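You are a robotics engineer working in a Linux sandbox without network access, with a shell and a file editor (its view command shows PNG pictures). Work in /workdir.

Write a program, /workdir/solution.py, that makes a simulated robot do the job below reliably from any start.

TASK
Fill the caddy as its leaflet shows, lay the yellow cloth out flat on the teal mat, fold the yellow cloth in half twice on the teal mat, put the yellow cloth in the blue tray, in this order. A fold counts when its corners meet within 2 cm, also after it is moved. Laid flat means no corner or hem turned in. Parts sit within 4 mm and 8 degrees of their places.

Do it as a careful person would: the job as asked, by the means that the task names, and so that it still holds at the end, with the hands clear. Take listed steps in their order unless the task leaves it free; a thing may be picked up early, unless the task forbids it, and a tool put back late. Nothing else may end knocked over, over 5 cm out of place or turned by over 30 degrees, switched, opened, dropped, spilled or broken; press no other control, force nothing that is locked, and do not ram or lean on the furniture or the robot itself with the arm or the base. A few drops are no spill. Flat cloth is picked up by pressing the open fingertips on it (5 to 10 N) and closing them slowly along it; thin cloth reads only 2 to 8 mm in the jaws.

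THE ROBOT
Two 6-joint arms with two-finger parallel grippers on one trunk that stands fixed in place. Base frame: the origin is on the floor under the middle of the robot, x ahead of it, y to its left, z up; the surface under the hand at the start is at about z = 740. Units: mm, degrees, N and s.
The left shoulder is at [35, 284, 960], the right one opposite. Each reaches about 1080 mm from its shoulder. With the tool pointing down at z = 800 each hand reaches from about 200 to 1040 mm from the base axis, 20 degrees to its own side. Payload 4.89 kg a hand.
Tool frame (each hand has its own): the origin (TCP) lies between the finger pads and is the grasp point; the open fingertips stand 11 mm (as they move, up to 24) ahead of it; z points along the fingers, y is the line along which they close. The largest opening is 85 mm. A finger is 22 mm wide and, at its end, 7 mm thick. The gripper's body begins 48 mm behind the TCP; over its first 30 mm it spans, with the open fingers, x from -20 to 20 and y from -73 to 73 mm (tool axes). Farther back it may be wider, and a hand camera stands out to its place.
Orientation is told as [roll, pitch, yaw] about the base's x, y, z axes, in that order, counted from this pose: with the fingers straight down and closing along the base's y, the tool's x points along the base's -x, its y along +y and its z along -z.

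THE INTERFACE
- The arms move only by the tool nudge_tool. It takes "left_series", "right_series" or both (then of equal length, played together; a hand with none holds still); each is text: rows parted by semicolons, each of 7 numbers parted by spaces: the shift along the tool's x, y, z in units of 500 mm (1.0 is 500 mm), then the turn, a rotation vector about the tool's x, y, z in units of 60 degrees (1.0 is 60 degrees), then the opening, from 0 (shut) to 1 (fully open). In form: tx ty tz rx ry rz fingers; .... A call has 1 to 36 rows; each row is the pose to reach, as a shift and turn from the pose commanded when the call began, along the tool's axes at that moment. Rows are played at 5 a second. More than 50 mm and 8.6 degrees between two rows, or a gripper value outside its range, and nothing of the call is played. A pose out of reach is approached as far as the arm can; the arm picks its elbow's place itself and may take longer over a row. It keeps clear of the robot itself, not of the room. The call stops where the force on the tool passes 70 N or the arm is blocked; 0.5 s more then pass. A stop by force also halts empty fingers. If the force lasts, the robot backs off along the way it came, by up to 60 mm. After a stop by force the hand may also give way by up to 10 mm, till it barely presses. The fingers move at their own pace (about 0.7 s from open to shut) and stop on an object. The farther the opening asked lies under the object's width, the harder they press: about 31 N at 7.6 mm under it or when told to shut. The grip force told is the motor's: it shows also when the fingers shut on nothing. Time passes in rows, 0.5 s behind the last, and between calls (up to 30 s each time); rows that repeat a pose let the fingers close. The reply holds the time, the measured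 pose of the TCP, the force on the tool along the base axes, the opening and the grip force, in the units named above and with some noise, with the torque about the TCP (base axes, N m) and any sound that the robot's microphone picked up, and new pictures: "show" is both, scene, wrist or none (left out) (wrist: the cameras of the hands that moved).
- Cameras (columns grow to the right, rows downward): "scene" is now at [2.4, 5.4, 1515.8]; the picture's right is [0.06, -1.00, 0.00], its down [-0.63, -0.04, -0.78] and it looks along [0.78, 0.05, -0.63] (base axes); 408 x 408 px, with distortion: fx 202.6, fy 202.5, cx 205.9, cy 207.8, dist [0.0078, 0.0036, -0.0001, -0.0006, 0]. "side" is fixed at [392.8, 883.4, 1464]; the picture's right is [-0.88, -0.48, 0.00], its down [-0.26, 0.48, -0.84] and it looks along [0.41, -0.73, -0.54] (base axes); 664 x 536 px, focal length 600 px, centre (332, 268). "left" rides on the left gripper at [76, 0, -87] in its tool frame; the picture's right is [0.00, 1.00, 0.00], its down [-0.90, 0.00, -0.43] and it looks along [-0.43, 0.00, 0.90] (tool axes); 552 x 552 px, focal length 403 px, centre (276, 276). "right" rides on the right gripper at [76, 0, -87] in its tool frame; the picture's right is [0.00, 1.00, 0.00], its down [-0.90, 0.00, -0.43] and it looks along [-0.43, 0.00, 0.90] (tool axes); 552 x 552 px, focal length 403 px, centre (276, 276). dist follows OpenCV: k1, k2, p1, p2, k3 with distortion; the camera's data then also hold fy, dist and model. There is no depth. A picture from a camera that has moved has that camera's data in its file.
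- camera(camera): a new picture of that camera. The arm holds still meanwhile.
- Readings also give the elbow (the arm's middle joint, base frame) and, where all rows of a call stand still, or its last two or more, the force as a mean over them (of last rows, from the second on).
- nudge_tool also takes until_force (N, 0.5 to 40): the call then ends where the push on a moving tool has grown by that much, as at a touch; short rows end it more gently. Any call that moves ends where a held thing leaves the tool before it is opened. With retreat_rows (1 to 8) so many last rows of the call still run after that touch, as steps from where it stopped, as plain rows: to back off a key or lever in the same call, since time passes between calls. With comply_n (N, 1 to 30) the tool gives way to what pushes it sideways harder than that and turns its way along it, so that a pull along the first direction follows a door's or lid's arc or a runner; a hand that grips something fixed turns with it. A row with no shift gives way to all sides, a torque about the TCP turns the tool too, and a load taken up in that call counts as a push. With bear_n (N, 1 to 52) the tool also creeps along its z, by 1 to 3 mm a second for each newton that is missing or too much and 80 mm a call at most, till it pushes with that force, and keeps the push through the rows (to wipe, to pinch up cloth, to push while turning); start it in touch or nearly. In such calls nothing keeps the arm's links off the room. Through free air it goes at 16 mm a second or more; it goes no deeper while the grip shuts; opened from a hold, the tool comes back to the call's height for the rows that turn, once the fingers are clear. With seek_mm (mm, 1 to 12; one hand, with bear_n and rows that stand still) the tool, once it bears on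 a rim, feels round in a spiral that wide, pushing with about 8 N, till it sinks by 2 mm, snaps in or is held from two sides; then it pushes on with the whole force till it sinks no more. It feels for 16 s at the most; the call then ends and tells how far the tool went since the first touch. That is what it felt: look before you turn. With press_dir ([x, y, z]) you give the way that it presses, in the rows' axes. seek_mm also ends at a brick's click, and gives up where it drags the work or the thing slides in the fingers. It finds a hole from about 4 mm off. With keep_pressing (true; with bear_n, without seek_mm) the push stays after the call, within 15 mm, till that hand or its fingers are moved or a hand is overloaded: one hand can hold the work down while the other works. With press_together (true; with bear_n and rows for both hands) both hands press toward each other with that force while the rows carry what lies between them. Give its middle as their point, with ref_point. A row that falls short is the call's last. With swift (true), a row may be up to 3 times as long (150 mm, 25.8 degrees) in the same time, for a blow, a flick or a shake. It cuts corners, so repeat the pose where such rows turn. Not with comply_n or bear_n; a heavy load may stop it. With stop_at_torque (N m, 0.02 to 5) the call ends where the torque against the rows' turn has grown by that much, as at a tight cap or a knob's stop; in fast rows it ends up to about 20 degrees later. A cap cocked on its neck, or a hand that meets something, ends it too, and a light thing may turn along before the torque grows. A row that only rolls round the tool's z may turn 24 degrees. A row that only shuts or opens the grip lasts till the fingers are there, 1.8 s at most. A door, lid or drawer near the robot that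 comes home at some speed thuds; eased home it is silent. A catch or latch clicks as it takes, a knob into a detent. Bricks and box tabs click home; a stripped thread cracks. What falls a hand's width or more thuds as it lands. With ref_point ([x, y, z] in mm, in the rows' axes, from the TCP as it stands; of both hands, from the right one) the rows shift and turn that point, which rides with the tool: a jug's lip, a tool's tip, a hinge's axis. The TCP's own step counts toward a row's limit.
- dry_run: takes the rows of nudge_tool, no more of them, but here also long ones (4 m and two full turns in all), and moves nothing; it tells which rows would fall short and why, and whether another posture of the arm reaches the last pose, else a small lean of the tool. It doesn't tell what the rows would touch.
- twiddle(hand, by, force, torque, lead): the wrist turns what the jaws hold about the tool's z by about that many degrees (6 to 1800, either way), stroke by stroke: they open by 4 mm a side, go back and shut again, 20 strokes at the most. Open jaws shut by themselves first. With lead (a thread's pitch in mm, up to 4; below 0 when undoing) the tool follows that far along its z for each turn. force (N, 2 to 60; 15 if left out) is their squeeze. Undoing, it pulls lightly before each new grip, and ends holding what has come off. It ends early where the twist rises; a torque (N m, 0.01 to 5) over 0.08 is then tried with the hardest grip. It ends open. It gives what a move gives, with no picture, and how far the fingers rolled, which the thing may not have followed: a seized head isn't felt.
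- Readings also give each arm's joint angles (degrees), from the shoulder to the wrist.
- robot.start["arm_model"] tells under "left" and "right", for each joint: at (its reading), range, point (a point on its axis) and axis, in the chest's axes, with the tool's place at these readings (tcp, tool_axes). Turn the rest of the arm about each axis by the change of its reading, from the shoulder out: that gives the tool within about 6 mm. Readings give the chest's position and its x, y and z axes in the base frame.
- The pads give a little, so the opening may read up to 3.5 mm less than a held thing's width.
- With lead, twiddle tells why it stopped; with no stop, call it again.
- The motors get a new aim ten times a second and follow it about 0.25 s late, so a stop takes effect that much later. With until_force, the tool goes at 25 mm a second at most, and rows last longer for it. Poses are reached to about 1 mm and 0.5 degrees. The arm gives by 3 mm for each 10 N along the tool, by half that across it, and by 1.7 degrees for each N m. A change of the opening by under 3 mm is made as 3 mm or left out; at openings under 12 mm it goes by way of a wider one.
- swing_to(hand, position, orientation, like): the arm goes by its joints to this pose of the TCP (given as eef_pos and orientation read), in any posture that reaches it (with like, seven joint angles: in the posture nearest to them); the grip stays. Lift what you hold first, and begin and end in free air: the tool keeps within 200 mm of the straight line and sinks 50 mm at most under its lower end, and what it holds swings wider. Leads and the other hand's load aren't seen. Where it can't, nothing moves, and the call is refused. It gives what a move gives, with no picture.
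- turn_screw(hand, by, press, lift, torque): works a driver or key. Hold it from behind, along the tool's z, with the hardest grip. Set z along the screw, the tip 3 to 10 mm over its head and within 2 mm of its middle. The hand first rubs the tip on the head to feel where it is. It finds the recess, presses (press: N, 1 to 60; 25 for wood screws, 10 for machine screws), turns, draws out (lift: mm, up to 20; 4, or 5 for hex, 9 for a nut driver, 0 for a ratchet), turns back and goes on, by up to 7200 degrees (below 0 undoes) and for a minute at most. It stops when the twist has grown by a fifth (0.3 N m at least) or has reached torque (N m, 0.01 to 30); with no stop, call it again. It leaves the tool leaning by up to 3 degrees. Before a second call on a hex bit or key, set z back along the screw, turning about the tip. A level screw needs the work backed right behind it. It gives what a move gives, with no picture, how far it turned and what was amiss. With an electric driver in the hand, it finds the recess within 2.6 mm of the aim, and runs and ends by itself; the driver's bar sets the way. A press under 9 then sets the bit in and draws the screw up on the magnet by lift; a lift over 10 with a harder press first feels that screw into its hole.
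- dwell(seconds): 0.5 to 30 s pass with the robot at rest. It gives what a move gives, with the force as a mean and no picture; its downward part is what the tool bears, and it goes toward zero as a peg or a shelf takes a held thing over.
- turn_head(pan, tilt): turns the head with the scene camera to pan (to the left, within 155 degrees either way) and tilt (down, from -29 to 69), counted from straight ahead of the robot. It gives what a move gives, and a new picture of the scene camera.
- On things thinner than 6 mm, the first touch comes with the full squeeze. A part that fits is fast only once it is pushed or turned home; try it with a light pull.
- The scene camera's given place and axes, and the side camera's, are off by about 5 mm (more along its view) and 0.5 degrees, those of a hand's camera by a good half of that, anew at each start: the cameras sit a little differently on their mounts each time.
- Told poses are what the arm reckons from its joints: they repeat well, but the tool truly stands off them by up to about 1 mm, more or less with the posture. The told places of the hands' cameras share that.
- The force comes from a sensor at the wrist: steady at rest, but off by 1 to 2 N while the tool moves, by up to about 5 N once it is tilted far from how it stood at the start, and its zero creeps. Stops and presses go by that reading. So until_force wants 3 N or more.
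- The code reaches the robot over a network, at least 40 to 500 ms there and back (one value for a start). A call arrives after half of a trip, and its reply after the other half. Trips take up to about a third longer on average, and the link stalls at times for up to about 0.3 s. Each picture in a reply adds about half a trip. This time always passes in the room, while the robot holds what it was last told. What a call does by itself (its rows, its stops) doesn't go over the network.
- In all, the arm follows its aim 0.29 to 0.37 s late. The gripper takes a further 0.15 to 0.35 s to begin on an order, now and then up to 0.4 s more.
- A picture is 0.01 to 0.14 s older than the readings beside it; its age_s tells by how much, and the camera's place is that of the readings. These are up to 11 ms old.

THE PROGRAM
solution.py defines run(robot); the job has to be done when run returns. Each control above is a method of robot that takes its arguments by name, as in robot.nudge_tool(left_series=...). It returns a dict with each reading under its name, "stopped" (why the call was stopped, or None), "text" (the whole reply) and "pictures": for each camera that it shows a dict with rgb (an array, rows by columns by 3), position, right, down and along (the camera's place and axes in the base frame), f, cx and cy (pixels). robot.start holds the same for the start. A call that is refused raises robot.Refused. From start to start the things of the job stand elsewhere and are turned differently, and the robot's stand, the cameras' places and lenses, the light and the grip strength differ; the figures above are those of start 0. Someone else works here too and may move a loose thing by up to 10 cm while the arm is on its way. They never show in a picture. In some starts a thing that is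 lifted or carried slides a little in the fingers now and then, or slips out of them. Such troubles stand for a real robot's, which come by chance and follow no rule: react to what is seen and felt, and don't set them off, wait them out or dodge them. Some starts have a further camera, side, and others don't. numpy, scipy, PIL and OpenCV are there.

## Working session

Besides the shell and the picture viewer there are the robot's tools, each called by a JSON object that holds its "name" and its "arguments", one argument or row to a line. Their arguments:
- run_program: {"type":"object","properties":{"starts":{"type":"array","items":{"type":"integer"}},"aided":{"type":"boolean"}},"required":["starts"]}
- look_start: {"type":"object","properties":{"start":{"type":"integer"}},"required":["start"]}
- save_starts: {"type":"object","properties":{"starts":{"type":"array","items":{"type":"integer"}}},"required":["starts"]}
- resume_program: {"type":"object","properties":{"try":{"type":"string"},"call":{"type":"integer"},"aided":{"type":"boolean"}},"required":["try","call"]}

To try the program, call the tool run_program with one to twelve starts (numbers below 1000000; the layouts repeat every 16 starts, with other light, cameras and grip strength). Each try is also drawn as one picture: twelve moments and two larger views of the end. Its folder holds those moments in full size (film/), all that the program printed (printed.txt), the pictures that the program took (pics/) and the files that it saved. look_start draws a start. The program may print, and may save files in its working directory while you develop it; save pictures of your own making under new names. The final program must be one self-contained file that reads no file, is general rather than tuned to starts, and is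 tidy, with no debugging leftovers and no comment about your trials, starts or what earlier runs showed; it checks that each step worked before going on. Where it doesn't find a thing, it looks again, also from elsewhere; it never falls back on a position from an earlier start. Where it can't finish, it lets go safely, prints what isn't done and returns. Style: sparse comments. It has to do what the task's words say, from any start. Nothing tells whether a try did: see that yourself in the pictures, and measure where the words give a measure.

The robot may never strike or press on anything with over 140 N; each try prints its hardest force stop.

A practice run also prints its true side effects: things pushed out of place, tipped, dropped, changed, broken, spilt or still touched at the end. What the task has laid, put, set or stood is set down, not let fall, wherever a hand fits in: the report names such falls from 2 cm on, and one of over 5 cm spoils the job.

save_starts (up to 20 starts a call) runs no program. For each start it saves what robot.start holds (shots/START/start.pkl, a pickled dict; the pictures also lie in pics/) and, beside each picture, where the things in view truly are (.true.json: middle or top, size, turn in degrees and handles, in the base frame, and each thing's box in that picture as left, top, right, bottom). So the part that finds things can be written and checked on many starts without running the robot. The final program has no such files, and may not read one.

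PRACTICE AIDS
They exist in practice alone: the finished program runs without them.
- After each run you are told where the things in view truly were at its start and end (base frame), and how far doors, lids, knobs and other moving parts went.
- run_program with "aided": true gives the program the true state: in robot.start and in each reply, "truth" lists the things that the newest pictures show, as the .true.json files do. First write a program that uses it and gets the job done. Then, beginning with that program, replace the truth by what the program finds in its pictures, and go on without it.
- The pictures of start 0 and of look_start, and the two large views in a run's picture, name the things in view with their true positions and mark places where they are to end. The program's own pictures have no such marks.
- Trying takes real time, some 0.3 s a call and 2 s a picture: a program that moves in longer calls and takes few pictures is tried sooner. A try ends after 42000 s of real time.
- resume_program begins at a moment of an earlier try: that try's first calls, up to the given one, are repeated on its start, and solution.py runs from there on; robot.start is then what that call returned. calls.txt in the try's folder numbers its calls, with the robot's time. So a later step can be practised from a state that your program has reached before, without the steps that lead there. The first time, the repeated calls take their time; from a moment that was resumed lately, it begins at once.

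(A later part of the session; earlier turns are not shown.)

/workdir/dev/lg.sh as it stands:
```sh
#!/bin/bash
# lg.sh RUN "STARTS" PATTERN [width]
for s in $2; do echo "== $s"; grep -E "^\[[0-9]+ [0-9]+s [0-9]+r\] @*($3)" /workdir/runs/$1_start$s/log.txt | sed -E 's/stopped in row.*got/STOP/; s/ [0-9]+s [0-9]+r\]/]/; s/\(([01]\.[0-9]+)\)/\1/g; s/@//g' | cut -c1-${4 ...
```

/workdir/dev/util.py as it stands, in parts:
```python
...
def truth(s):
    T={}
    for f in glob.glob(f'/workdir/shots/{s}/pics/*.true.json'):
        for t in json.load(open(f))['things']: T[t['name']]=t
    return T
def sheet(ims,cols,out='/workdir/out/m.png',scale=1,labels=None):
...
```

{"name": "run_program", "arguments": {
  "starts": [78,79,80,81,82,83,84,85,86,87,88,89]
}}

```text
start 78: the program ran to its end; ended at 2539 s after 942 calls; force stops 0; side effects: none; picture: runs/068_start78/film.png
truly, at the start (base frame, mm): pouring caddy middle [852.0, 527.0, 762.0], turned -167.0 degrees; three-well mould middle [892.0, 170.0, 750.0], turned 21.0 degrees; pink silicone cup middle [903.0, 333.0, 773.0], turned 5.0 degrees; pink mica pot middle [736.0, 61.0, 762.0], turned -141.0 degrees; pink stirring rod middle [666.0, 520.0, 800.0], turned -9.0 degrees; white silicone cup middle [732.0, 235.0, 773.0], turned -31.0 degrees; white mica pot middle [846.0, 250.0, 762.0], turned 179.0 degrees; white stirring rod middle [674.0, 576.0, 800.0], turned -9.0 degrees; yellow cloth middle [996.0, -112.0, 762.0], its own corners [[936.0, -151.0, 743.0], [1026.0, -217.0, 753.0], [964.0, -186.0, 774.0], [970.0, 19.0, 748.0]], 21% lying open; teal mat top [820.0, 200.0, 742.0], turned -90.0 degrees; pour tray top [730.0, -135.0, 744.0], turned -90.0 degrees; blue tray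 middle [730.0, -135.0, 751.0], turned -90.0 degrees; rod block middle [670.0, 548.0, 757.0], turned -99.0 degrees
truly, at the end (base frame, mm): pouring caddy middle [852.0, 527.0, 762.0], turned -167.0 degrees; three-well mould middle [842.0, 573.0, 760.0], turned -167.0 degrees; pink silicone cup middle [938.0, 504.0, 783.0], turned 17.0 degrees; pink mica pot middle [926.0, 592.0, 772.0], turned -98.0 degrees; pink stirring rod middle [887.0, 484.0, 807.0], turned 25.0 degrees; white silicone cup middle [785.0, 469.0, 783.0], turned -18.0 degrees; white mica pot middle [758.0, 555.0, 772.0], turned -128.0 degrees; white stirring rod middle [839.0, 473.0, 807.0], turned 33.0 degrees; yellow cloth middle [730.0, -140.0, 747.0], its own corners [[797.0, -215.0, 745.0], [801.0, -210.0, 745.0], [805.0, -204.0, 746.0], [801.0, -209.0, 747.0]], 27% lying open; teal mat top [820.0, 200.0, 742.0], turned -90.0 degrees; pour tray top [730.0, -135.0, 744.0], turned -90.0 degrees; rod block middle [670.0, 548.0, 757.0], turned -99.0 degrees; blue tray middle [730.0, -135.0, 751.0], turned -90.0 degrees

start 79: the program ran to its end; ended at 1180 s after 533 calls; force stops 0; side effects: pour cloth on the floor; picture: runs/068_start79/film.png
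truly, at the start (base frame, mm): pouring caddy middle [871.0, 593.0, 762.0], turned -161.0 degrees; three-well mould middle [952.0, 239.0, 750.0], turned -116.0 degrees; pink silicone cup middle [835.0, 294.0, 773.0], turned -148.0 degrees; pink mica pot middle [855.0, 54.0, 762.0], turned 171.0 degrees; pink stirring rod middle [637.0, 447.0, 800.0], turned 10.0 degrees; white silicone cup middle [746.0, 198.0, 773.0], turned -65.0 degrees; white mica pot middle [663.0, 286.0, 762.0], turned 60.0 degrees; white stirring rod middle [627.0, 502.0, 800.0], turned 10.0 degrees; yellow cloth middle [981.0, -69.0, 762.0], its own corners [[916.0, -93.0, 746.0], [994.0, -179.0, 744.0], [926.0, -133.0, 783.0], [1003.0, 41.0, 743.0]], 21% lying open; teal mat top [820.0, 200.0, 742.0], turned -90.0 degrees; pour tray top [730.0, -135.0, 744.0], turned -90.0 degrees; rod block middle [632.0, 475.0, 757.0], turned -80.0 degrees; blue tray middle [730.0, -135.0, 751.0], turned -90.0 degrees
truly, at the end (base frame, mm): pouring caddy middle [871.0, 593.0, 762.0], turned -161.0 degrees; three-well mould middle [855.0, 637.0, 760.0], turned -161.0 degrees; pink silicone cup middle [958.0, 579.0, 783.0], turned -129.0 degrees; pink mica pot middle [936.0, 666.0, 772.0], turned -150.0 degrees; pink stirring rod middle [910.0, 554.0, 807.0], turned 49.0 degrees; white silicone cup middle [811.0, 528.0, 783.0], turned -36.0 degrees; white mica pot middle [774.0, 608.0, 772.0], turned 90.0 degrees; white stirring rod middle [864.0, 538.0, 807.0], turned 69.0 degrees; yellow cloth middle [572.0, 142.0, 9.0], its own corners [[493.0, 124.0, 1.0], [590.0, 61.0, 3.0], [565.0, 66.0, 8.0], [467.0, 127.0, 13.0]], 30% lying open; teal mat top [820.0, 200.0, 742.0], turned -90.0 degrees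; pour tray top [730.0, -135.0, 744.0], turned -90.0 degrees; rod block middle [632.0, 475.0, 757.0], turned -80.0 degrees; blue tray middle [730.0, -135.0, 751.0], turned -90.0 degrees
Stopped: the yellow cloth is nowhere to be seen. Not done: the cloth is not laid flat; it is not folded once; it is not folded twice; it is not in the tray

start 80: the program ran to its end; ended at 783 s after 318 calls; force stops 0; side effects: none; picture: runs/068_start80/film.png
truly, at the start (base frame, mm): pouring caddy middle [871.0, 415.0, 762.0], turned 125.0 degrees; three-well mould middle [823.0, -18.0, 750.0], turned 68.0 degrees; pink silicone cup middle [654.0, -118.0, 773.0], turned -98.0 degrees; pink mica pot middle [838.0, 134.0, 762.0], turned 105.0 degrees; pink stirring rod middle [633.0, 283.0, 800.0], turned 4.0 degrees; white silicone cup middle [962.0, 85.0, 773.0], turned 92.0 degrees; white mica pot middle [765.0, 91.0, 762.0], turned -23.0 degrees; white stirring rod middle [629.0, 339.0, 800.0], turned 4.0 degrees; yellow cloth middle [979.0, -329.0, 760.0], its own corners [[910.0, -360.0, 743.0], [994.0, -433.0, 750.0], [1000.0, -312.0, 784.0], [946.0, -191.0, 741.0]], 27% lying open; teal mat top [820.0, 0.0, 742.0], turned -90.0 degrees; pour tray top [730.0, -335.0, 744.0], turned -90.0 degrees; rod block middle [631.0, 311.0, 757.0], turned -86.0 degrees; blue tray middle [730.0, -335.0, 751.0], turned -90.0 degrees
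truly, at the end (base frame, mm): pouring caddy middle [871.0, 415.0, 762.0], turned 125.0 degrees; three-well mould middle [910.0, 442.0, 760.0], turned 125.0 degrees; pink silicone cup middle [882.0, 328.0, 783.0], turned -73.0 degrees; pink mica pot middle [960.0, 372.0, 772.0], turned 90.0 degrees; pink stirring rod middle [844.0, 366.0, 807.0], turned 9.0 degrees; white silicone cup middle [792.0, 455.0, 783.0], turned 78.0 degrees; white mica pot middle [860.0, 513.0, 772.0], turned -28.0 degrees; white stirring rod middle [816.0, 406.0, 807.0], turned -1.0 degrees; yellow cloth middle [725.0, -331.0, 746.0], its own corners [[795.0, -259.0, 746.0], [796.0, -261.0, 746.0], [793.0, -259.0, 747.0], [791.0, -259.0, 745.0]], 25% lying open; teal mat top [820.0, 0.0, 742.0], turned -90.0 degrees; pour tray top [730.0, -335.0, 744.0], turned -90.0 degrees; rod block middle [631.0, 311.0, 757.0], turned -86.0 degrees; blue tray middle [730.0, -335.0, 751.0], turned -90.0 degrees

start 81: the program ran to its end; ended at 1594 s after 647 calls; force stops 0; side effects: none; picture: runs/068_start81/film.png
truly, at the start (base frame, mm): pouring caddy middle [867.0, 452.0, 762.0], turned -172.0 degrees; three-well mould middle [768.0, 32.0, 750.0], turned -7.0 degrees; pink silicone cup middle [750.0, 111.0, 773.0], turned 74.0 degrees; pink mica pot middle [704.0, -55.0, 762.0], turned 145.0 degrees; pink stirring rod middle [663.0, 392.0, 800.0], turned -19.0 degrees; white silicone cup middle [860.0, 281.0, 773.0], turned 78.0 degrees; white mica pot middle [760.0, 190.0, 762.0], turned -24.0 degrees; white stirring rod middle [681.0, 445.0, 800.0], turned -19.0 degrees; yellow cloth middle [964.0, -273.0, 759.0], its own corners [[906.0, -261.0, 741.0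], [949.0, -367.0, 741.0], [938.0, -366.0, 764.0], [1051.0, -158.0, 741.0]], 28% lying open; teal mat top [820.0, 100.0, 742.0], turned -90.0 degrees; pour tray top [730.0, -235.0, 744.0], turned -90.0 degrees; rod block middle [672.0, 418.0, 757.0], turned -109.0 degrees; blue tray middle [730.0, -235.0, 751.0], turned -90.0 degrees
truly, at the end (base frame, mm): pouring caddy middle [867.0, 452.0, 762.0], turned -172.0 degrees; three-well mould middle [860.0, 499.0, 760.0], turned -172.0 degrees; pink silicone cup middle [949.0, 420.0, 783.0], turned 85.0 degrees; pink mica pot middle [945.0, 510.0, 772.0], turned -171.0 degrees; pink stirring rod middle [897.0, 405.0, 807.0], turned 18.0 degrees; white silicone cup middle [795.0, 399.0, 783.0], turned 85.0 degrees; white mica pot middle [775.0, 486.0, 772.0], turned 34.0 degrees; white stirring rod middle [850.0, 399.0, 807.0], turned 25.0 degrees; yellow cloth middle [715.0, -238.0, 749.0], its own corners [[777.0, -315.0, 752.0], [779.0, -314.0, 747.0], [785.0, -310.0, 749.0], [767.0, -308.0, 745.0]], 25% lying open; teal mat top [820.0, 100.0, 742.0], turned -90.0 degrees; pour tray top [730.0, -235.0, 744.0], turned -90.0 degrees; rod block middle [672.0, 418.0, 757.0], turned -109.0 degrees; blue tray middle [730.0, -235.0, 751.0], turned -90.0 degrees

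start 82: the program ran to its end; ended at 877 s after 361 calls; force stops 0; side effects: none; picture: runs/068_start82/film.png
truly, at the start (base frame, mm): pouring caddy middle [872.0, 392.0, 762.0], turned -68.0 degrees; three-well mould middle [881.0, 78.0, 750.0], turned -19.0 degrees; pink silicone cup middle [729.0, 196.0, 773.0], turned -57.0 degrees; pink mica pot middle [854.0, -30.0, 762.0], turned -94.0 degrees; pink stirring rod middle [669.0, 284.0, 800.0], turned -21.0 degrees; white silicone cup middle [700.0, -109.0, 773.0], turned -5.0 degrees; white mica pot middle [870.0, 175.0, 762.0], turned -87.0 degrees; white stirring rod middle [689.0, 337.0, 800.0], turned -21.0 degrees; yellow cloth middle [958.0, -337.0, 766.0], its own corners [[901.0, -353.0, 746.0], [967.0, -440.0, 749.0], [917.0, -349.0, 783.0], [956.0, -204.0, 741.0]], 22% lying open; teal mat top [820.0, 0.0, 742.0], turned -90.0 degrees; pour tray top [730.0, -335.0, 744.0], turned -90.0 degrees; rod block middle [679.0, 311.0, 757.0], turned -111.0 degrees; blue tray middle [730.0, -335.0, 751.0], turned -90.0 degrees
truly, at the end (base frame, mm): pouring caddy middle [872.0, 392.0, 762.0], turned -68.0 degrees; three-well mould middle [829.0, 374.0, 760.0], turned -68.0 degrees; pink silicone cup middle [882.0, 480.0, 783.0], turned -72.0 degrees; pink mica pot middle [795.0, 454.0, 772.0], turned -84.0 degrees; pink stirring rod middle [909.0, 433.0, 807.0], turned -130.0 degrees; white silicone cup middle [939.0, 334.0, 783.0], turned -3.0 degrees; white mica pot middle [860.0, 295.0, 772.0], turned -116.0 degrees; white stirring rod middle [927.0, 388.0, 807.0], turned -169.0 degrees; yellow cloth middle [729.0, -331.0, 746.0], its own corners [[795.0, -256.0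, 745.0], [796.0, -258.0, 752.0], [799.0, -260.0, 746.0], [799.0, -261.0, 745.0]], 26% lying open; teal mat top [820.0, 0.0, 742.0], turned -90.0 degrees; pour tray top [730.0, -335.0, 744.0], turned -90.0 degrees; rod block middle [679.0, 310.0, 757.0], turned -111.0 degrees; blue tray middle [730.0, -335.0, 751.0], turned -90.0 degrees

start 83: the program ran to its end; ended at 1284 s after 512 calls; force stops 0; side effects: none; picture: runs/068_start83/film.png
truly, at the start (base frame, mm): pouring caddy middle [857.0, 603.0, 762.0], turned 168.0 degrees; three-well mould middle [876.0, 88.0, 750.0], turned -162.0 degrees; pink silicone cup middle [886.0, 303.0, 773.0], turned 136.0 degrees; pink mica pot middle [726.0, 116.0, 762.0], turned -56.0 degrees; pink stirring rod middle [634.0, 433.0, 800.0], turned -1.0 degrees; white silicone cup middle [675.0, 349.0, 773.0], turned -83.0 degrees; white mica pot middle [735.0, 225.0, 762.0], turned 131.0 degrees; white stirring rod middle [635.0, 489.0, 800.0], turned -1.0 degrees; yellow cloth middle [959.0, -214.0, 761.0], its own corners [[880.0, -217.0, 741.0], [910.0, -323.0, 752.0], [971.0, -279.0, 795.0], [999.0, -83.0, 741.0]], 30% lying open; teal mat top [820.0, 150.0, 742.0], turned -90.0 degrees; pour tray top [730.0, -185.0, 744.0], turned -90.0 degrees; rod block middle [634.0, 461.0, 757.0], turned -91.0 degrees; blue tray middle [730.0, -185.0, 751.0], turned -90.0 degrees
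truly, at the end (base frame, mm): pouring caddy middle [857.0, 603.0, 762.0], turned 168.0 degrees; three-well mould middle [867.0, 649.0, 760.0], turned 168.0 degrees; pink silicone cup middle [924.0, 546.0, 783.0], turned 154.0 degrees; pink mica pot middle [950.0, 632.0, 772.0], turned -27.0 degrees; pink stirring rod middle [869.0, 549.0, 807.0], turned 17.0 degrees; white silicone cup middle [771.0, 579.0, 783.0], turned -64.0 degrees; white mica pot middle [782.0, 668.0, 772.0], turned 159.0 degrees; white stirring rod middle [822.0, 559.0, 807.0], turned 8.0 degrees; yellow cloth middle [733.0, -188.0, 747.0], its own corners [[804.0, -261.0, 745.0], [798.0, -260.0, 745.0], [804.0, -259.0, 748.0], [806.0, -255.0, 746.0]], 25% lying open; teal mat top [820.0, 150.0, 742.0], turned -90.0 degrees; pour tray top [730.0, -185.0, 744.0], turned -90.0 degrees; rod block middle [634.0, 461.0, 757.0], turned -91.0 degrees; blue tray middle [730.0, -185.0, 751.0], turned -90.0 degrees

start 84: the program ran to its end; ended at 890 s after 387 calls; force stops 0; side effects: none; picture: runs/068_start84/film.png
truly, at the start (base frame, mm): pouring caddy middle [876.0, 397.0, 762.0], turned -30.0 degrees; three-well mould middle [870.0, 27.0, 750.0], turned 90.0 degrees; pink silicone cup middle [750.0, 107.0, 773.0], turned -6.0 degrees; pink mica pot middle [736.0, -65.0, 762.0], turned 111.0 degrees; pink stirring rod middle [673.0, 272.0, 800.0], turned 5.0 degrees; white silicone cup middle [656.0, 150.0, 773.0], turned -59.0 degrees; white mica pot middle [900.0, 182.0, 762.0], turned 57.0 degrees; white stirring rod middle [669.0, 328.0, 800.0], turned 5.0 degrees; yellow cloth middle [992.0, -373.0, 761.0], its own corners [[938.0, -397.0, 747.0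], [1024.0, -474.0, 755.0], [1074.0, -416.0, 786.0], [963.0, -240.0, 741.0]], 25% lying open; teal mat top [820.0, 0.0, 742.0], turned -90.0 degrees; pour tray top [730.0, -335.0, 744.0], turned -90.0 degrees; rod block middle [671.0, 300.0, 757.0], turned -85.0 degrees; blue tray middle [730.0, -335.0, 751.0], turned -90.0 degrees
truly, at the end (base frame, mm): pouring caddy middle [876.0, 397.0, 762.0], turned -30.0 degrees; three-well mould middle [853.0, 356.0, 760.0], turned -30.0 degrees; pink silicone cup middle [830.0, 472.0, 783.0], turned 13.0 degrees; pink mica pot middle [778.0, 399.0, 772.0], turned 141.0 degrees; pink stirring rod middle [880.0, 451.0, 807.0], turned -62.0 degrees; white silicone cup middle [965.0, 394.0, 783.0], turned -42.0 degrees; white mica pot middle [927.0, 312.0, 772.0], turned 67.0 degrees; white stirring rod middle [923.0, 428.0, 807.0], turned -86.0 degrees; yellow cloth middle [724.0, -337.0, 747.0], its own corners [[800.0, -406.0, 746.0], [792.0, -406.0, 746.0], [791.0, -408.0, 745.0], [796.0, -406.0, 747.0]], 26% lying open; teal mat top [820.0, 0.0, 742.0], turned -90.0 degrees; pour tray top [730.0, -335.0, 744.0], turned -90.0 degrees; rod block middle [671.0, 300.0, 757.0], turned -85.0 degrees; blue tray middle [730.0, -335.0, 751.0], turned -90.0 degrees

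start 85: the program ran to its end; ended at 892 s after 346 calls; force stops 0; side effects: none; picture: runs/068_start85/film.png
truly, at the start (base frame, mm): pouring caddy middle [894.0, 521.0, 762.0], turned 104.0 degrees; three-well mould middle [755.0, 160.0, 750.0], turned -10.0 degrees; pink silicone cup middle [707.0, 57.0, 773.0], turned -32.0 degrees; pink mica pot middle [969.0, 168.0, 762.0], turned 134.0 degrees; pink stirring rod middle [652.0, 350.0, 800.0], turned -8.0 degrees; white silicone cup middle [799.0, -57.0, 773.0], turned -155.0 degrees; white mica pot middle [705.0, 236.0, 762.0], turned 54.0 degrees; white stirring rod middle [660.0, 406.0, 800.0], turned -8.0 degrees; yellow cloth middle [975.0, -199.0, 758.0], its own corners [[913.0, -185.0, 741.0], [937.0, -309.0, 741.0], [969.0, -299.0, 741.0], [1067.0, -85.0, 741.0]], 31% lying open; teal mat top [820.0, 100.0, 742.0], turned -90.0 degrees; pour tray top [730.0, -235.0, 744.0], turned -90.0 degrees; rod block middle [656.0, 378.0, 757.0], turned -98.0 degrees; blue tray middle [730.0, -235.0, 751.0], turned -90.0 degrees
truly, at the end (base frame, mm): pouring caddy middle [894.0, 521.0, 762.0], turned 104.0 degrees; three-well mould middle [940.0, 533.0, 760.0], turned 103.0 degrees; pink silicone cup middle [873.0, 436.0, 783.0], turned -38.0 degrees; pink mica pot middle [961.0, 450.0, 772.0], turned 107.0 degrees; pink stirring rod middle [851.0, 486.0, 807.0], turned -5.0 degrees; white silicone cup middle [834.0, 586.0, 783.0], turned -77.0 degrees; white mica pot middle [919.0, 616.0, 772.0], turned 127.0 degrees; white stirring rod middle [840.0, 533.0, 807.0], turned 5.0 degrees; yellow cloth middle [729.0, -241.0, 746.0], its own corners [[798.0, -315.0,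 746.0], [793.0, -317.0, 745.0], [794.0, -315.0, 747.0], [800.0, -313.0, 747.0]], 27% lying open; teal mat top [820.0, 100.0, 742.0], turned -90.0 degrees; pour tray top [730.0, -235.0, 744.0], turned -90.0 degrees; rod block middle [656.0, 378.0, 757.0], turned -98.0 degrees; blue tray middle [730.0, -235.0, 751.0], turned -90.0 degrees

start 86: the program ran to its end; ended at 893 s after 373 calls; force stops 0; side effects: none; picture: runs/068_start86/film.png
truly, at the start (base frame, mm): pouring caddy middle [906.0, 602.0, 762.0], turned -97.0 degrees; three-well mould middle [874.0, 244.0, 750.0], turned -80.0 degrees; pink silicone cup middle [783.0, 276.0, 773.0], turned 179.0 degrees; pink mica pot middle [906.0, 110.0, 762.0], turned -49.0 degrees; pink stirring rod middle [685.0, 500.0, 800.0], turned -28.0 degrees; white silicone cup middle [688.0, 347.0, 773.0], turned -108.0 degrees; white mica pot middle [723.0, 63.0, 762.0], turned -12.0 degrees; white stirring rod middle [712.0, 550.0, 800.0], turned -28.0 degrees; yellow cloth middle [959.0, -151.0, 762.0], its own corners [[894.0, -136.0, 741.0], [931.0, -242.0, 756.0], [1002.0, -158.0, 767.0], [1000.0, -22.0, 741.0]], 25% lying open; teal mat top [820.0, 200.0, 742.0], turned -90.0 degrees; pour tray top [730.0, -135.0, 744.0], turned -90.0 degrees; blue tray middle [730.0, -135.0, 751.0], turned -90.0 degrees; rod block middle [698.0, 525.0, 757.0], turned -118.0 degrees
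truly, at the end (base frame, mm): pouring caddy middle [906.0, 602.0, 762.0], turned -97.0 degrees; three-well mould middle [860.0, 607.0, 760.0], turned -96.0 degrees; pink silicone cup middle [957.0, 674.0, 783.0], turned -137.0 degrees; pink mica pot middle [870.0, 693.0, 772.0], turned 14.0 degrees; pink stirring rod middle [959.0, 619.0, 807.0], turned 105.0 degrees; white silicone cup middle [938.0, 519.0, 783.0], turned -84.0 degrees; white mica pot middle [849.0, 522.0, 772.0], turned 62.0 degrees; white stirring rod middle [953.0, 572.0, 807.0], turned 95.0 degrees; yellow cloth middle [731.0, -138.0, 746.0], its own corners [[799.0, -211.0, 745.0], [802.0, -206.0, 745.0], [803.0, -210.0, 746.0], [800.0, -210.0, 748.0]], 26% lying open; teal mat top [820.0, 200.0, 742.0], turned -90.0 degrees; pour tray top [730.0, -135.0, 744.0], turned -90.0 degrees; rod block middle [698.0, 525.0, 757.0], turned -118.0 degrees; blue tray middle [730.0, -135.0, 751.0], turned -90.0 degrees

start 87: the program ran to its end; ended at 809 s after 350 calls; force stops 0; side effects: none; picture: runs/068_start87/film.png
truly, at the start (base frame, mm): pouring caddy middle [879.0, 517.0, 762.0], turned 165.0 degrees; three-well mould middle [808.0, -54.0, 750.0], turned -15.0 degrees; pink silicone cup middle [690.0, 229.0, 773.0], turned 69.0 degrees; pink mica pot middle [920.0, 185.0, 762.0], turned 30.0 degrees; pink stirring rod middle [651.0, 403.0, 800.0], turned -15.0 degrees; white silicone cup middle [761.0, 112.0, 773.0], turned -66.0 degrees; white mica pot middle [865.0, 99.0, 762.0], turned 176.0 degrees; white stirring rod middle [665.0, 457.0, 800.0], turned -15.0 degrees; yellow cloth middle [971.0, -245.0, 762.0], its own corners [[905.0, -247.0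, 753.0], [953.0, -346.0, 748.0], [910.0, -248.0, 756.0], [1039.0, -139.0, 741.0]], 21% lying open; teal mat top [820.0, 100.0, 742.0], turned -90.0 degrees; pour tray top [730.0, -235.0, 744.0], turned -90.0 degrees; rod block middle [658.0, 430.0, 757.0], turned -105.0 degrees; blue tray middle [730.0, -235.0, 751.0], turned -90.0 degrees
truly, at the end (base frame, mm): pouring caddy middle [879.0, 517.0, 762.0], turned 165.0 degrees; three-well mould middle [891.0, 562.0, 760.0], turned 166.0 degrees; pink silicone cup middle [943.0, 456.0, 783.0], turned 94.0 degrees; pink mica pot middle [973.0, 540.0, 772.0], turned 55.0 degrees; pink stirring rod middle [889.0, 462.0, 807.0], turned 0.0 degrees; white silicone cup middle [793.0, 496.0, 783.0], turned -40.0 degrees; white mica pot middle [807.0, 584.0, 772.0], turned -159.0 degrees; white stirring rod middle [843.0, 475.0, 807.0], turned 0.0 degrees; yellow cloth middle [729.0, -239.0, 746.0], its own corners [[796.0, -313.0, 747.0], [796.0, -312.0, 746.0], [801.0, -310.0, 746.0], [799.0, -311.0, 747.0]], 26% lying open; teal mat top [820.0, 100.0, 742.0], turned -90.0 degrees; pour tray top [730.0, -235.0, 744.0], turned -90.0 degrees; rod block middle [658.0, 430.0, 757.0], turned -105.0 degrees; blue tray middle [730.0, -235.0, 751.0], turned -90.0 degrees

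start 88: the program ran to its end; ended at 1130 s after 469 calls; force stops 0; side effects: none; picture: runs/068_start88/film.png
truly, at the start (base frame, mm): pouring caddy middle [869.0, 429.0, 762.0], turned 25.0 degrees; three-well mould middle [798.0, 189.0, 750.0], turned 57.0 degrees; pink silicone cup middle [678.0, 8.0, 773.0], turned -138.0 degrees; pink mica pot middle [901.0, 15.0, 762.0], turned -165.0 degrees; pink stirring rod middle [659.0, 371.0, 800.0], turned -9.0 degrees; white silicone cup middle [646.0, 181.0, 773.0], turned 12.0 degrees; white mica pot middle [792.0, 15.0, 762.0], turned 128.0 degrees; white stirring rod middle [667.0, 426.0, 800.0], turned -9.0 degrees; yellow cloth middle [955.0, -251.0, 757.0], its own corners [[892.0, -263.0, 741.0], [957.0, -366.0, 741.0], [973.0, -349.0, 762.0], [1005.0, -122.0, 742.0]], 31% lying open; teal mat top [820.0, 50.0, 742.0], turned -90.0 degrees; pour tray top [730.0, -285.0, 744.0], turned -90.0 degrees; rod block middle [663.0, 398.0, 757.0], turned -99.0 degrees; blue tray middle [730.0, -285.0, 751.0], turned -90.0 degrees
truly, at the end (base frame, mm): pouring caddy middle [869.0, 429.0, 762.0], turned 25.0 degrees; three-well mould middle [889.0, 387.0, 760.0], turned 25.0 degrees; pink silicone cup middle [781.0, 434.0, 783.0], turned -103.0 degrees; pink mica pot middle [811.0, 350.0, 772.0], turned -140.0 degrees; pink stirring rod middle [826.0, 465.0, 807.0], turned -34.0 degrees; white silicone cup middle [923.0, 500.0, 783.0], turned 37.0 degrees; white mica pot middle [967.0, 424.0, 772.0], turned 153.0 degrees; white stirring rod middle [870.0, 485.0, 807.0], turned -44.0 degrees; yellow cloth middle [723.0, -292.0, 747.0], its own corners [[792.0, -365.0, 752.0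], [787.0, -366.0, 745.0], [791.0, -363.0, 745.0], [793.0, -361.0, 746.0]], 26% lying open; teal mat top [820.0, 50.0, 742.0], turned -90.0 degrees; pour tray top [730.0, -285.0, 744.0], turned -90.0 degrees; rod block middle [663.0, 398.0, 757.0], turned -99.0 degrees; blue tray middle [730.0, -285.0, 751.0], turned -90.0 degrees

start 89: the program ran to its end; ended at 921 s after 383 calls; force stops 0; side effects: none; picture: runs/068_start89/film.png
truly, at the start (base frame, mm): pouring caddy middle [871.0, 410.0, 762.0], turned 151.0 degrees; three-well mould middle [885.0, -43.0, 750.0], turned -154.0 degrees; pink silicone cup middle [823.0, 49.0, 773.0], turned -89.0 degrees; pink mica pot middle [836.0, 208.0, 762.0], turned -71.0 degrees; pink stirring rod middle [677.0, 318.0, 800.0], turned 17.0 degrees; white silicone cup middle [763.0, -40.0, 773.0], turned -80.0 degrees; white mica pot middle [896.0, 91.0, 762.0], turned 126.0 degrees; white stirring rod middle [661.0, 372.0, 800.0], turned 17.0 degrees; yellow cloth middle [960.0, -227.0, 759.0], its own corners [[908.0, -252.0, 744.0], [992.0, -316.0, 742.0], [963.0, -274.0, 775.0], [976.0, -96.0, 741.0]], 27% lying open; teal mat top [820.0, 100.0, 742.0], turned -90.0 degrees; pour tray top [730.0, -235.0, 744.0], turned -90.0 degrees; rod block middle [669.0, 345.0, 757.0], turned -73.0 degrees; blue tray middle [730.0, -235.0, 751.0], turned -90.0 degrees
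truly, at the end (base frame, mm): pouring caddy middle [871.0, 410.0, 762.0], turned 151.0 degrees; three-well mould middle [894.0, 451.0, 760.0], turned 151.0 degrees; pink silicone cup middle [919.0, 336.0, 783.0], turned 151.0 degrees; pink mica pot middle [969.0, 410.0, 772.0], turned -60.0 degrees; pink stirring rod middle [868.0, 355.0, 807.0], turned 28.0 degrees; white silicone cup middle [782.0, 412.0, 783.0], turned -40.0 degrees; white mica pot middle [818.0, 493.0, 772.0], turned 137.0 degrees; white stirring rod middle [825.0, 378.0, 807.0], turned 38.0 degrees; yellow cloth middle [728.0, -238.0, 746.0], its own corners [[797.0, -310.0, 747.0], [798.0, -308.0, 745.0], [798.0, -308.0, 746.0], [803.0, -305.0, 746.0]], 26% lying open; teal mat top [820.0, 100.0, 742.0], turned -90.0 degrees; pour tray top [730.0, -235.0, 744.0], turned -90.0 degrees; rod block middle [669.0, 345.0, 757.0], turned -73.0 degrees; blue tray middle [730.0, -235.0, 751.0], turned -90.0 degrees
```

```bash
cd /workdir/dev && ./lg.sh 068 "78 79 81 83 88" 'SETBACK|FILLED|FLAT|FOLD|TRAY|LOST|ROOM|see ' 130; python3 sl.py 068 'LOST|STOP|Bm|\[' 300 | grep -v '^==' 
```

```text
== 78
[113] LOST [664.2 519.4 803.1 20 0.1 -0.2] | 
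[130] FILLED | 
[178] ROOM | 
[293] see 0.99 True [296.6 301.1] [296 295 292 295] [(97, 2, 1.0), (83, 3, 1.0), (92, 1, 1.0), (90, 2, 1.0)] | ?
[293] FLAT | ?
[321] see 0.5 True [299.1 151.7] [293 148 300 144] [(89, 2, 1.0), (92, 1, 1.0), (90, 3, 1.0), (87, 4, 0.9)] | ?
[321] FOLD1 | ?
[350] see 0.25 True [151.3 150.2] [143 144 151 150] [(92, 3, 1.0), (86, 4, 0.9), (92, 3, 1.0), (94, 1, 1.0)] | ?
[350] FOLD2 | ?
[427] SETBACK the hem cannot be taken | 
[441] SETBACK the fingers shut on nothing | 
[672] SETBACK the cloth does not open out | 
[728] ROOM | 
[844] see 0.99 True [296.3 298 ] [295 294 293 295] [(89, 1, 1.0), (85, 2, 1.0), (90, 2, 1.0), (92, 2, 1.0)] | ?
[844] FLAT | ?
[872] see 0.47 True [298.1 146.4] [292 145 297 147] [(82, 3, 1.0), (89, 2, 1.0), (90, 2, 1.0), (94, 2, 1.0)] | ?
[872] FOLD1 | ?
[901] see 0.25 True [151 150.4] [146 143 152 151] [(91, 3, 1.0), (81, 4, 0.9), (86, 5, 0.8), (93, 2, 1.0)] | ?
[901] FOLD2 | ?
[941] TRAY [149.9 150.9] | ?
== 79
[118] FILLED | 
[176] ROOM | 
[295] see 0.99 True [295.9 297.2] [294 281 293 295] [(94, 1, 1.0), (84, 2, 1.0), (90, 1, 1.0), (118, 2, 0.3)] | ?
[325] SETBACK stopped in row 8 (left hand): the arm was blocked (arm near the other arm); the commanded pose is now the measured o
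[381] see 0.99 True [294.9 299 ] [292 287 294 297] [(103, 4, 0.8), (91, 1, 1.0), (90, 2, 1.0), (95, 1, 1.0)] | ?
[381] FLAT | ?
[408] see 0.49 True [297.7 148.4] [295 148 296 146] [(89, 2, 1.0), (91, 2, 1.0), (89, 2, 1.0), (90, 1, 1.0)] | ?
[408] FOLD1 | ?
[436] see 0.25 True [150 150] [149 147 150 149] [(83, 5, 0.8), (92, 3, 1.0), (88, 4, 0.9), (82, 4, 0.9)] | ?
[436] FOLD2 | ?
[499] SETBACK the cloth is not where it was | 
== 81
[99] LOST [860.1 280.1 768 0 -0 -0 ] | 
[167] FILLED | 
[330] ROOM | 
[399] SETBACK the cloth does not open out | 
[508] see 0.97 True [293.9 299.5] [285 298 290 293] [(84, 2, 1.0), (79, 1, 1.0), (92, 3, 1.0), (95, 1, 1.0)] | ?
[508] FLAT | ?
[535] see 0.49 True [297.8 150.3] [291 148 298 142] [(91, 1, 1.0), (90, 2, 1.0), (85, 2, 1.0), (89, 3, 1.0)] | ?
[535] FOLD1 | ?
[564] see 0.24 True [150.6 148.9] [143 144 144 150] [(90, 2, 1.0), (95, 5, 0.2), (87, 3, 1.0), (94, 1, 1.0)] | ?
[564] FOLD2 | ?
[646] TRAY [149.9 148.5] | ?
== 83
[134] FILLED | 
[270] SETBACK stopped in row 8 (left hand): the arm was blocked (arm near the other arm); the commanded pose is now the measured o
[310] SETBACK stopped in row 8 (left hand): the arm was blocked (arm near the other arm); the commanded pose is now the measured o
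[417] see 0.98 True [295.3 302.9] [294 297 292 293] [(84, 2, 1.0), (91, 1, 1.0), (90, 3, 1.0), (93, 1, 1.0)] | ?
[417] FLAT | ?
[444] see 0.49 True [298.1 150.9] [291 150 298 141] [(90, 2, 1.0), (90, 1, 1.0), (92, 1, 1.0), (93, 2, 1.0)] | ?
[444] FOLD1 | ?
[472] see 0.24 True [147.9 148.1] [146 145 148 146] [(91, 1, 1.0), (86, 2, 1.0), (90, 1, 1.0), (93, 2, 1.0)] | ?
[472] FOLD2 | ?
[511] TRAY [149 150] | ?
== 88
[118] FILLED | 
[224] see 0.98 True [294.9 296 ] [293 291 293 294] [(88, 2, 1.0), (84, 2, 1.0), (90, 1, 1.0), (99, 6, 0.7)] | ?
[274] see 0.99 True [295.6 297.1] [291 289 290 295] [(93, 7, 0.6), (89, 1, 1.0), (92, 1, 1.0), (90, 2, 1.0)] | ?
[324] see 0.93 True [295.4 280.1] [294 276 294 274] [(90, 1, 1.0), (93, 1, 1.0), (89, 1, 1.0), (98, 5, 0.8)] | ?
[374] see 1.0 True [296.6 298.3] [295 291 287 295] [(94, 6, 0.7), (93, 1, 1.0), (93, 1, 1.0), (86, 1, 1.0)] | ?
[374] FLAT | ?
[401] see 0.49 True [297 147.7] [294 143 297 144] [(89, 2, 1.0), (89, 2, 1.0), (92, 1, 1.0), (90, 1, 1.0)] | ?
[401] FOLD1 | ?
[429] see 0.24 True [151.3 149.2] [148 147 151 147] [(83, 5, 0.8), (93, 3, 1.0), (88, 1, 1.0), (85, 2, 1.0)] | ?
[429] FOLD2 | ?
[468] TRAY [148.9 149 ] | ?
prod: BSl(0) LOST113 BSl(0) conf1.0
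[36:0.65] [42:0.75]
pmould: Bml(-17) BSl(0) ok
wcup: BSl(0) LOST99 [110:0.78] [116:0.74] BSl(0) ok
[36:0.73] [42:0.89]
[38:0.49] [44:0.82]
[38:0.32] [48:0.32] [57:0.85] [63:0.83]
pcup: BSl(0) STOP LOST86 [97:0.93] [103:0.92] Bmr(-43) BSl(0) ok
```

```bash
cd /workdir && sed -n 92,190p src/h_cloth.py
```

```text
             [(round(c.angle), round(c.blunt), round(c.merit, 1)) for c in outline.corners], show=outline)
        self.xy = outline.middle
        return outline

    # -- taking

    def take_heap(self, outline):
        """Pinches the cloth near a tip that sticks out, and a little off the cloth's diagonal."""
        fingers = self.fingers
        gap = min(40.0 + 10 * self.misses, 70)
        tip = max(outline.points, key=lambda p: norm(p - outline.middle) - 0.5 * norm(p))
        near = outline.points[np.abs(np.linalg.norm(outline.points - tip, axis=1) - 50) < 3]
        inward = unit(near.mean(0) - tip)
        target = tip + (gap / 2 + 21) * inward - 14 * left_of(inward) * np.sign(left_of(inward)[0])
        spots = outline.origin + 4 * np.argwhere(outline.depths[::4, ::4] > 9)[:, ::-1]
        base = own_axes(self.rig.arms["right"].base, self.bench.mat)
        best = (np.inf, None)
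        for xy in sorted(spots, key=lambda p: norm(p - target)):
            if norm(xy - target) / 4 > best[0]:
                break
            for out in heading(xy - base) + np.array([90, 70, 110, 50, 130]):
                if outline.depth(np.array([xy + a * (gap / 2 + 3) * toward(out) for a in (-1, 1)])).min() > 5:
                    grip = Grip(xy, self.TOP, 1, out)
                    best = min(best, (fingers.orient("right", grip, gap) + norm(xy - target) / 4, grip), key=lambda b: b[0])
        grip = best[1]
        if grip is None:
            raise Trouble("the cloth is out of reach")
        seen = self.outline([fingers.hover("right", grip, 170)])
        note("@hover", tip, target, grip.place, seen.depth(grip.place[None]), norm(seen.middle - outline.middle), show=seen)
        if np.linalg.norm(seen.points - tip, axis=1).min() > 18 or seen.depth(grip.place[None])[0] < 4:
            raise Setback("the cloth is not where it was")
        if not fingers.pinch("right", grip, gap):
            self.misses += 1
            raise Setback("the fingers shut on nothing")
        away = unit(base - grip.place)
        grip = grip.but(out=heading(away), lean=0.0, side=np.sign(toward(grip.out + 90 * grip.side) @ left_of(away)))
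        fingers.sweep({"right": grip}, (30, 200, 0), (70, 410, 0), step=28, settle=0)

    def take_tip(self, hand, outline):
        """Takes the cloth by the tip that trails toward the robot. The other hand holds on, if there is room for it."""
        fingers, holder, slid = self.fingers, other(hand), False
        for _ in range(8):
            tip = outline.points[np.argmin(outline.points[:, 0])]
            missing = tip[0] - (self.edge - self.OVERHANG - 4)
            if slid and missing < 11:
                y = outline.points[np.abs(outline.points[:, 0] - tip[0] - 6) < 6, 1]
                grips = {hand: Grip((self.edge - self.STANDOFF, y[np.abs(y - tip[1]) < 25].mean()), 2.0, OUTER[hand])}
                fingers.clamp(grips)
                fingers.lift(grips)
                return
            row = np.c_[np.full(121, max(tip[0] + 46, self.edge + 16)), tip[1] + np.arange(-60, 61)]
            press = row[np.argmax(np.minimum(outline.depth(row), 18) - np.abs(row[:, 1] - tip[1]) / 10)]
            held, step, slid = fingers.tips(holder), missing if missing > 16 or slid else -50.0, False
            if fingers.holds(holder):
                step = step / np.ceil(abs(step) / 80)
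                if norm(held[:2] - (step, 0) - press) < 165:
                    self.make_room(holder)
                    step = 0
                else:
                    fingers.sweep({holder: Grip(held, self.TOP, OUTER[holder], lean=10.0)},
                                  (step, held[2] - self.TOP, -15), settle=0)
                    step = max(step, 0)
            if step:
                fingers.slide({hand: Grip(press, self.TOP, -1, 90, lean=22.0)}, 12.0, np.array([-step, 0]))
                slid = step > 0
            outline = self.outline(self.watch_edge([hand], tip[1], 200).values())
            note("@tip", outline.points[:, 0].min() - self.edge, show=outline)
        raise Setback("the cloth does not slide")

    def make_room(self, hand):
        """Lays down what this hand holds, and takes the hand away."""
        grips = {hand: Grip(self.fingers.tips(hand), self.TOP, OUTER[hand], lean=10.0)}
        self.fingers.sweep(grips, (-20, self.lowest(moved(grips, (20, 0))), 0))
        self.fingers.drop(hand)
        self.bench.park(hand)

    def slide_hem(self, left, right, overhang=None):
        """Slides the hem between these corners over the table's edge; returns its y."""
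        middle, span, out = (left + right) / 2, norm(left - right), heading(left - right) + 90
        if overhang is None:
            # How far a drooping hem hangs cannot be seen, so it comes back onto the table first.
            overhang = self.OVERHANG if min(left[0], right[0]) > self.edge - 8 else -25.0
        goal = np.array([self.edge - overhang, np.clip(middle[1], self.lane - 25, self.lane + 25)])
        behind = self.edge + 18 - min(goal[0], left[0], right[0])
        if span > 200:
            presses = {h: Grip(goal + (behind, side * (span / 2 - 42)), self.TOP, -1, 90) for h, side in OUTER.items()}
        else:
            if middle[0] + behind > -MAT_SIDE / 2 - 12:
                # Fingertips that step off the mat would drag the top layer alone.
                behind = 15 - MAT_SIDE / 2 - goal[0]
            presses = {"right": Grip(goal + (behind, 0), self.TOP, -1, 90)}
        self.slide_to(presses, goal, middle, out, 40.0 if span > 200 else 76.0)
        return goal[1]

    def slide_to(self, presses, goal, middle, out, gap):
        """Slides a hem from middle, facing out, to the goal, facing the robot. The presses are given at their end."""
        angle, end = wrap(180 - out), middle_of(presses)
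        start = middle + spin(-angle)[:2, :2] @ (end - goal)
        self.fingers.slide(moved(presses, start - end, -angle), gap, end - start, angle)
```

```bash
cd /workdir/dev && for s in 78 79 81 80; do echo == $s; sed -n '/FOLD2/,/SETBACK\|TRAY/p' ../runs/068_start$s/log.txt | grep -E 'hem|clamped|slid|FOLD2|SETB' | sed -E 's/ [0-9]+s [0-9]+r\]/]/; s/@//g' | cut -c1-150 | head -28; done
```

```text
== 78
[350] FOLD2 | ?
[357] slid [0 0] 180 None [([-89.8, -35.8, -6.9], [1.2, -0.3, 5.9])] | 
[361] hem [-80.1 -70 ] [[-159, 47], [-172, -103]] | ?
[365] slid [-101.8 6.3] 3.85 None [([-173.9, -26.9, -7 ], [1.5, -1.2, 4.2])] | 
[369] hem [25 30] [[-266, 52], [-271, -107]] | ?
[376] clamped [2.0, 3.6] | 
[381] hem [25.6 33.1] [[-266, 52], [-276, -107]] | ?
[385] slid [-4.6 2.5] 2.70 None [([-222.8, -27.5, -8.8], [1.7, -0.7, 5.5])] | 
[389] hem [27.7 33 ] [[-268, 56], [-274, -109]] | ?
[394] slid [-3.6 1.7] 1.84 None [([-222.6, -26.8, -8.6], [1 , -1.1, 4 ])] | 
[398] hem [29.7 32.7] [[-270, 57], [-274, -110]] | ?
[402] slid [-2.8 0.9] 1.03 None [([-222.8, -27.2, -8.6], [1.5, 0.5, 3.9])] | 
[406] hem [28.7 33.3] [[-269, 58], [-276, -112]] | ?
[410] slid [-3 1.4] 1.58 None [([-223.2, -27.1, -8.8], [1.9, 1.4, 5 ])] | 
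[414] hem [28.3 33.1] [[-269, 59], [-276, -114]] | ?
[418] slid [-3.2 1.4] 1.57 None [([-222.8, -27.5, -8.8], [1.1, -1.2, 5.1])] | 
[422] hem [25.7 31.2] [[-266, 60], [-274, -116]] | ?
[426] slid [-5.5 1.6] 1.77 None [([-223.2, -28.7, -8.2], [0.9, -0.9, 4 ])] | 
[427] SETBACK the hem cannot be taken | 
[901] FOLD2 | ?
[908] slid [0 0] 180 None [([-89.5, -36.9, -7 ], [-0.3, 0 , 6.3])] | 
[912] hem [-73.7 -75 ] [[-166, 37], [-164, -113]] | ?
[917] slid [-101.3 -0.8] -0.49 None [([-174 , -38.4, -6.8], [2.7, 0.8, 3.5])] | 
[921] hem [26.6 28.3] [[-267, 38], [-269, -119]] | ?
[928] clamped [2.8, 3.2] | 
== 79
[436] FOLD2 | ?
[443] slid [0 0] 180 None [([-98.5, -20.4, -3.9], [0 , -0.7, 7.2])] | 
[447] hem [-79 -69.8] [[-159, 60], [-172, -87]] | ?
[451] slid [-101.3 5.8] 3.57 None [([-173.6, -13.6, -3.7], [1.5, 0 , 6.1])] | 
[455] hem [29 31.8] [[-269, 66], [-273, -97]] | ?
[462] clamped [2.3, 4.6] | 
[467] hem [26 29.7] [[-267, 73], [-271, -104]] | ?
[471] slid [-6.2 1.1] 1.18 None [([-221.2, -14.9, -5.8], [1.2, -0.4, 6.9])] | 
[475] hem [29.2 30.7] [[-270, 72], [-272, -105]] | ?
[479] slid [-4.1 0.4] 0.49 None [([-221.5, -17.2, -6 ], [2.2, -0.1, 6.8])] | 
[483] hem [27 29.6] [[-268, 62], [-272, -108]] | ?
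[487] slid [-5.7 0.8] 0.89 None [([-222 , -23.7, -5.6], [1.4, -0.9, 5.1])] | 
[491] hem [30 32.5] [[-270, 79], [-270, -108]] | ?
[495] slid [-2.7 0.7] 0.77 None [([-221.9, -15.1, -5.9], [1.5, 0 , 7.3])] | 
[499] SETBACK the cloth is not where it was | 
== 81
[564] FOLD2 | ?
[571] slid [0 0] 180 None [([-100.8, -10.5, -6.3], [-0.1, -1.1, 5 ])] | 
[575] hem [-65.2 -65 ] [[-175, 64], [-174, -85]] | ?
[580] slid [-92.1 0.1] 0.07 None [([-175 , -10.7, -6.7], [0.9, 0.8, 3.6])] | 
[584] hem [25.5 26.4] [[-265, 70], [-266, -90]] | ?
[591] clamped [2.3, 10.5] | 
[596] hem [26.9 23.9] [[-269, 70], [-265, -89]] | ?
[603] clamped [2.7, 2.3] | 
[608] hem [27 26.3] [[-269, 70], [-268, -88]] | ?
[613] slid [-7.4 -0.2] -0.25 None [([-222.3, -9.8, -8.2], [1.2, 0.4, 4 ])] | 
[617] hem [31 29] [[-273, 71], [-271, -92]] | ?
[622] slid [-4 -0.6] -0.69 None [([-221.2, -10.2, -8.3], [1.3, 0.4, 5.8])] | 
[626] hem [30.4 30.7] [[-272, 73], [-272, -92]] | ?
[633] clamped [2.3, 2.3] | 
== 80
[278] FOLD2 | ?
[285] slid [0 0] 180 None [([-96.3, -8.6, -6.8], [-1.2, -0.5, 7 ])] | 
[289] hem [-67.7 -75.7] [[-174, 60], [-162, -88]] | ?
[293] slid [-98.6 -5 ] -3.10 None [([-174.1, -13.9, -6.5], [1.6, -0.6, 5.7])] | 
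[297] hem [28 29.5] [[-268, 68], [-270, -95]] | ?
[304] clamped [3.6, 2.5] | 
```

```bash
cd /workdir/dev && python3 - <<'E'
from util import *
import os
ims=[];lab=[]
for run,ns in (('068_start79',(447,455,467,475,483,491)),('068_start78',(361,369,381,398,414,422))):
    recs=[json.loads(l) for l in open(f'/workdir/runs/{run}/truth.jsonl')]
    order=[(r['n'],c) for r in recs for c in r.get('cam',{})]
    ps=[p for p in sorted(glob.glob(f'/workdir/runs/{run}/pics/*.png'),key=lambda p:int(p.split('/')[-1].split('_')[0])) if not p.split('/')[-1].startswith('000_')]
    D=dict(zip(order,ps))
    for n in ns:
        im=np.array(Image.open(D[(n,'right')]).convert('RGB')); ims.append(im); lab.append(n)
sheet(ims,4,scale=.62,labels=lab)
E
```

```text
(no output)
```

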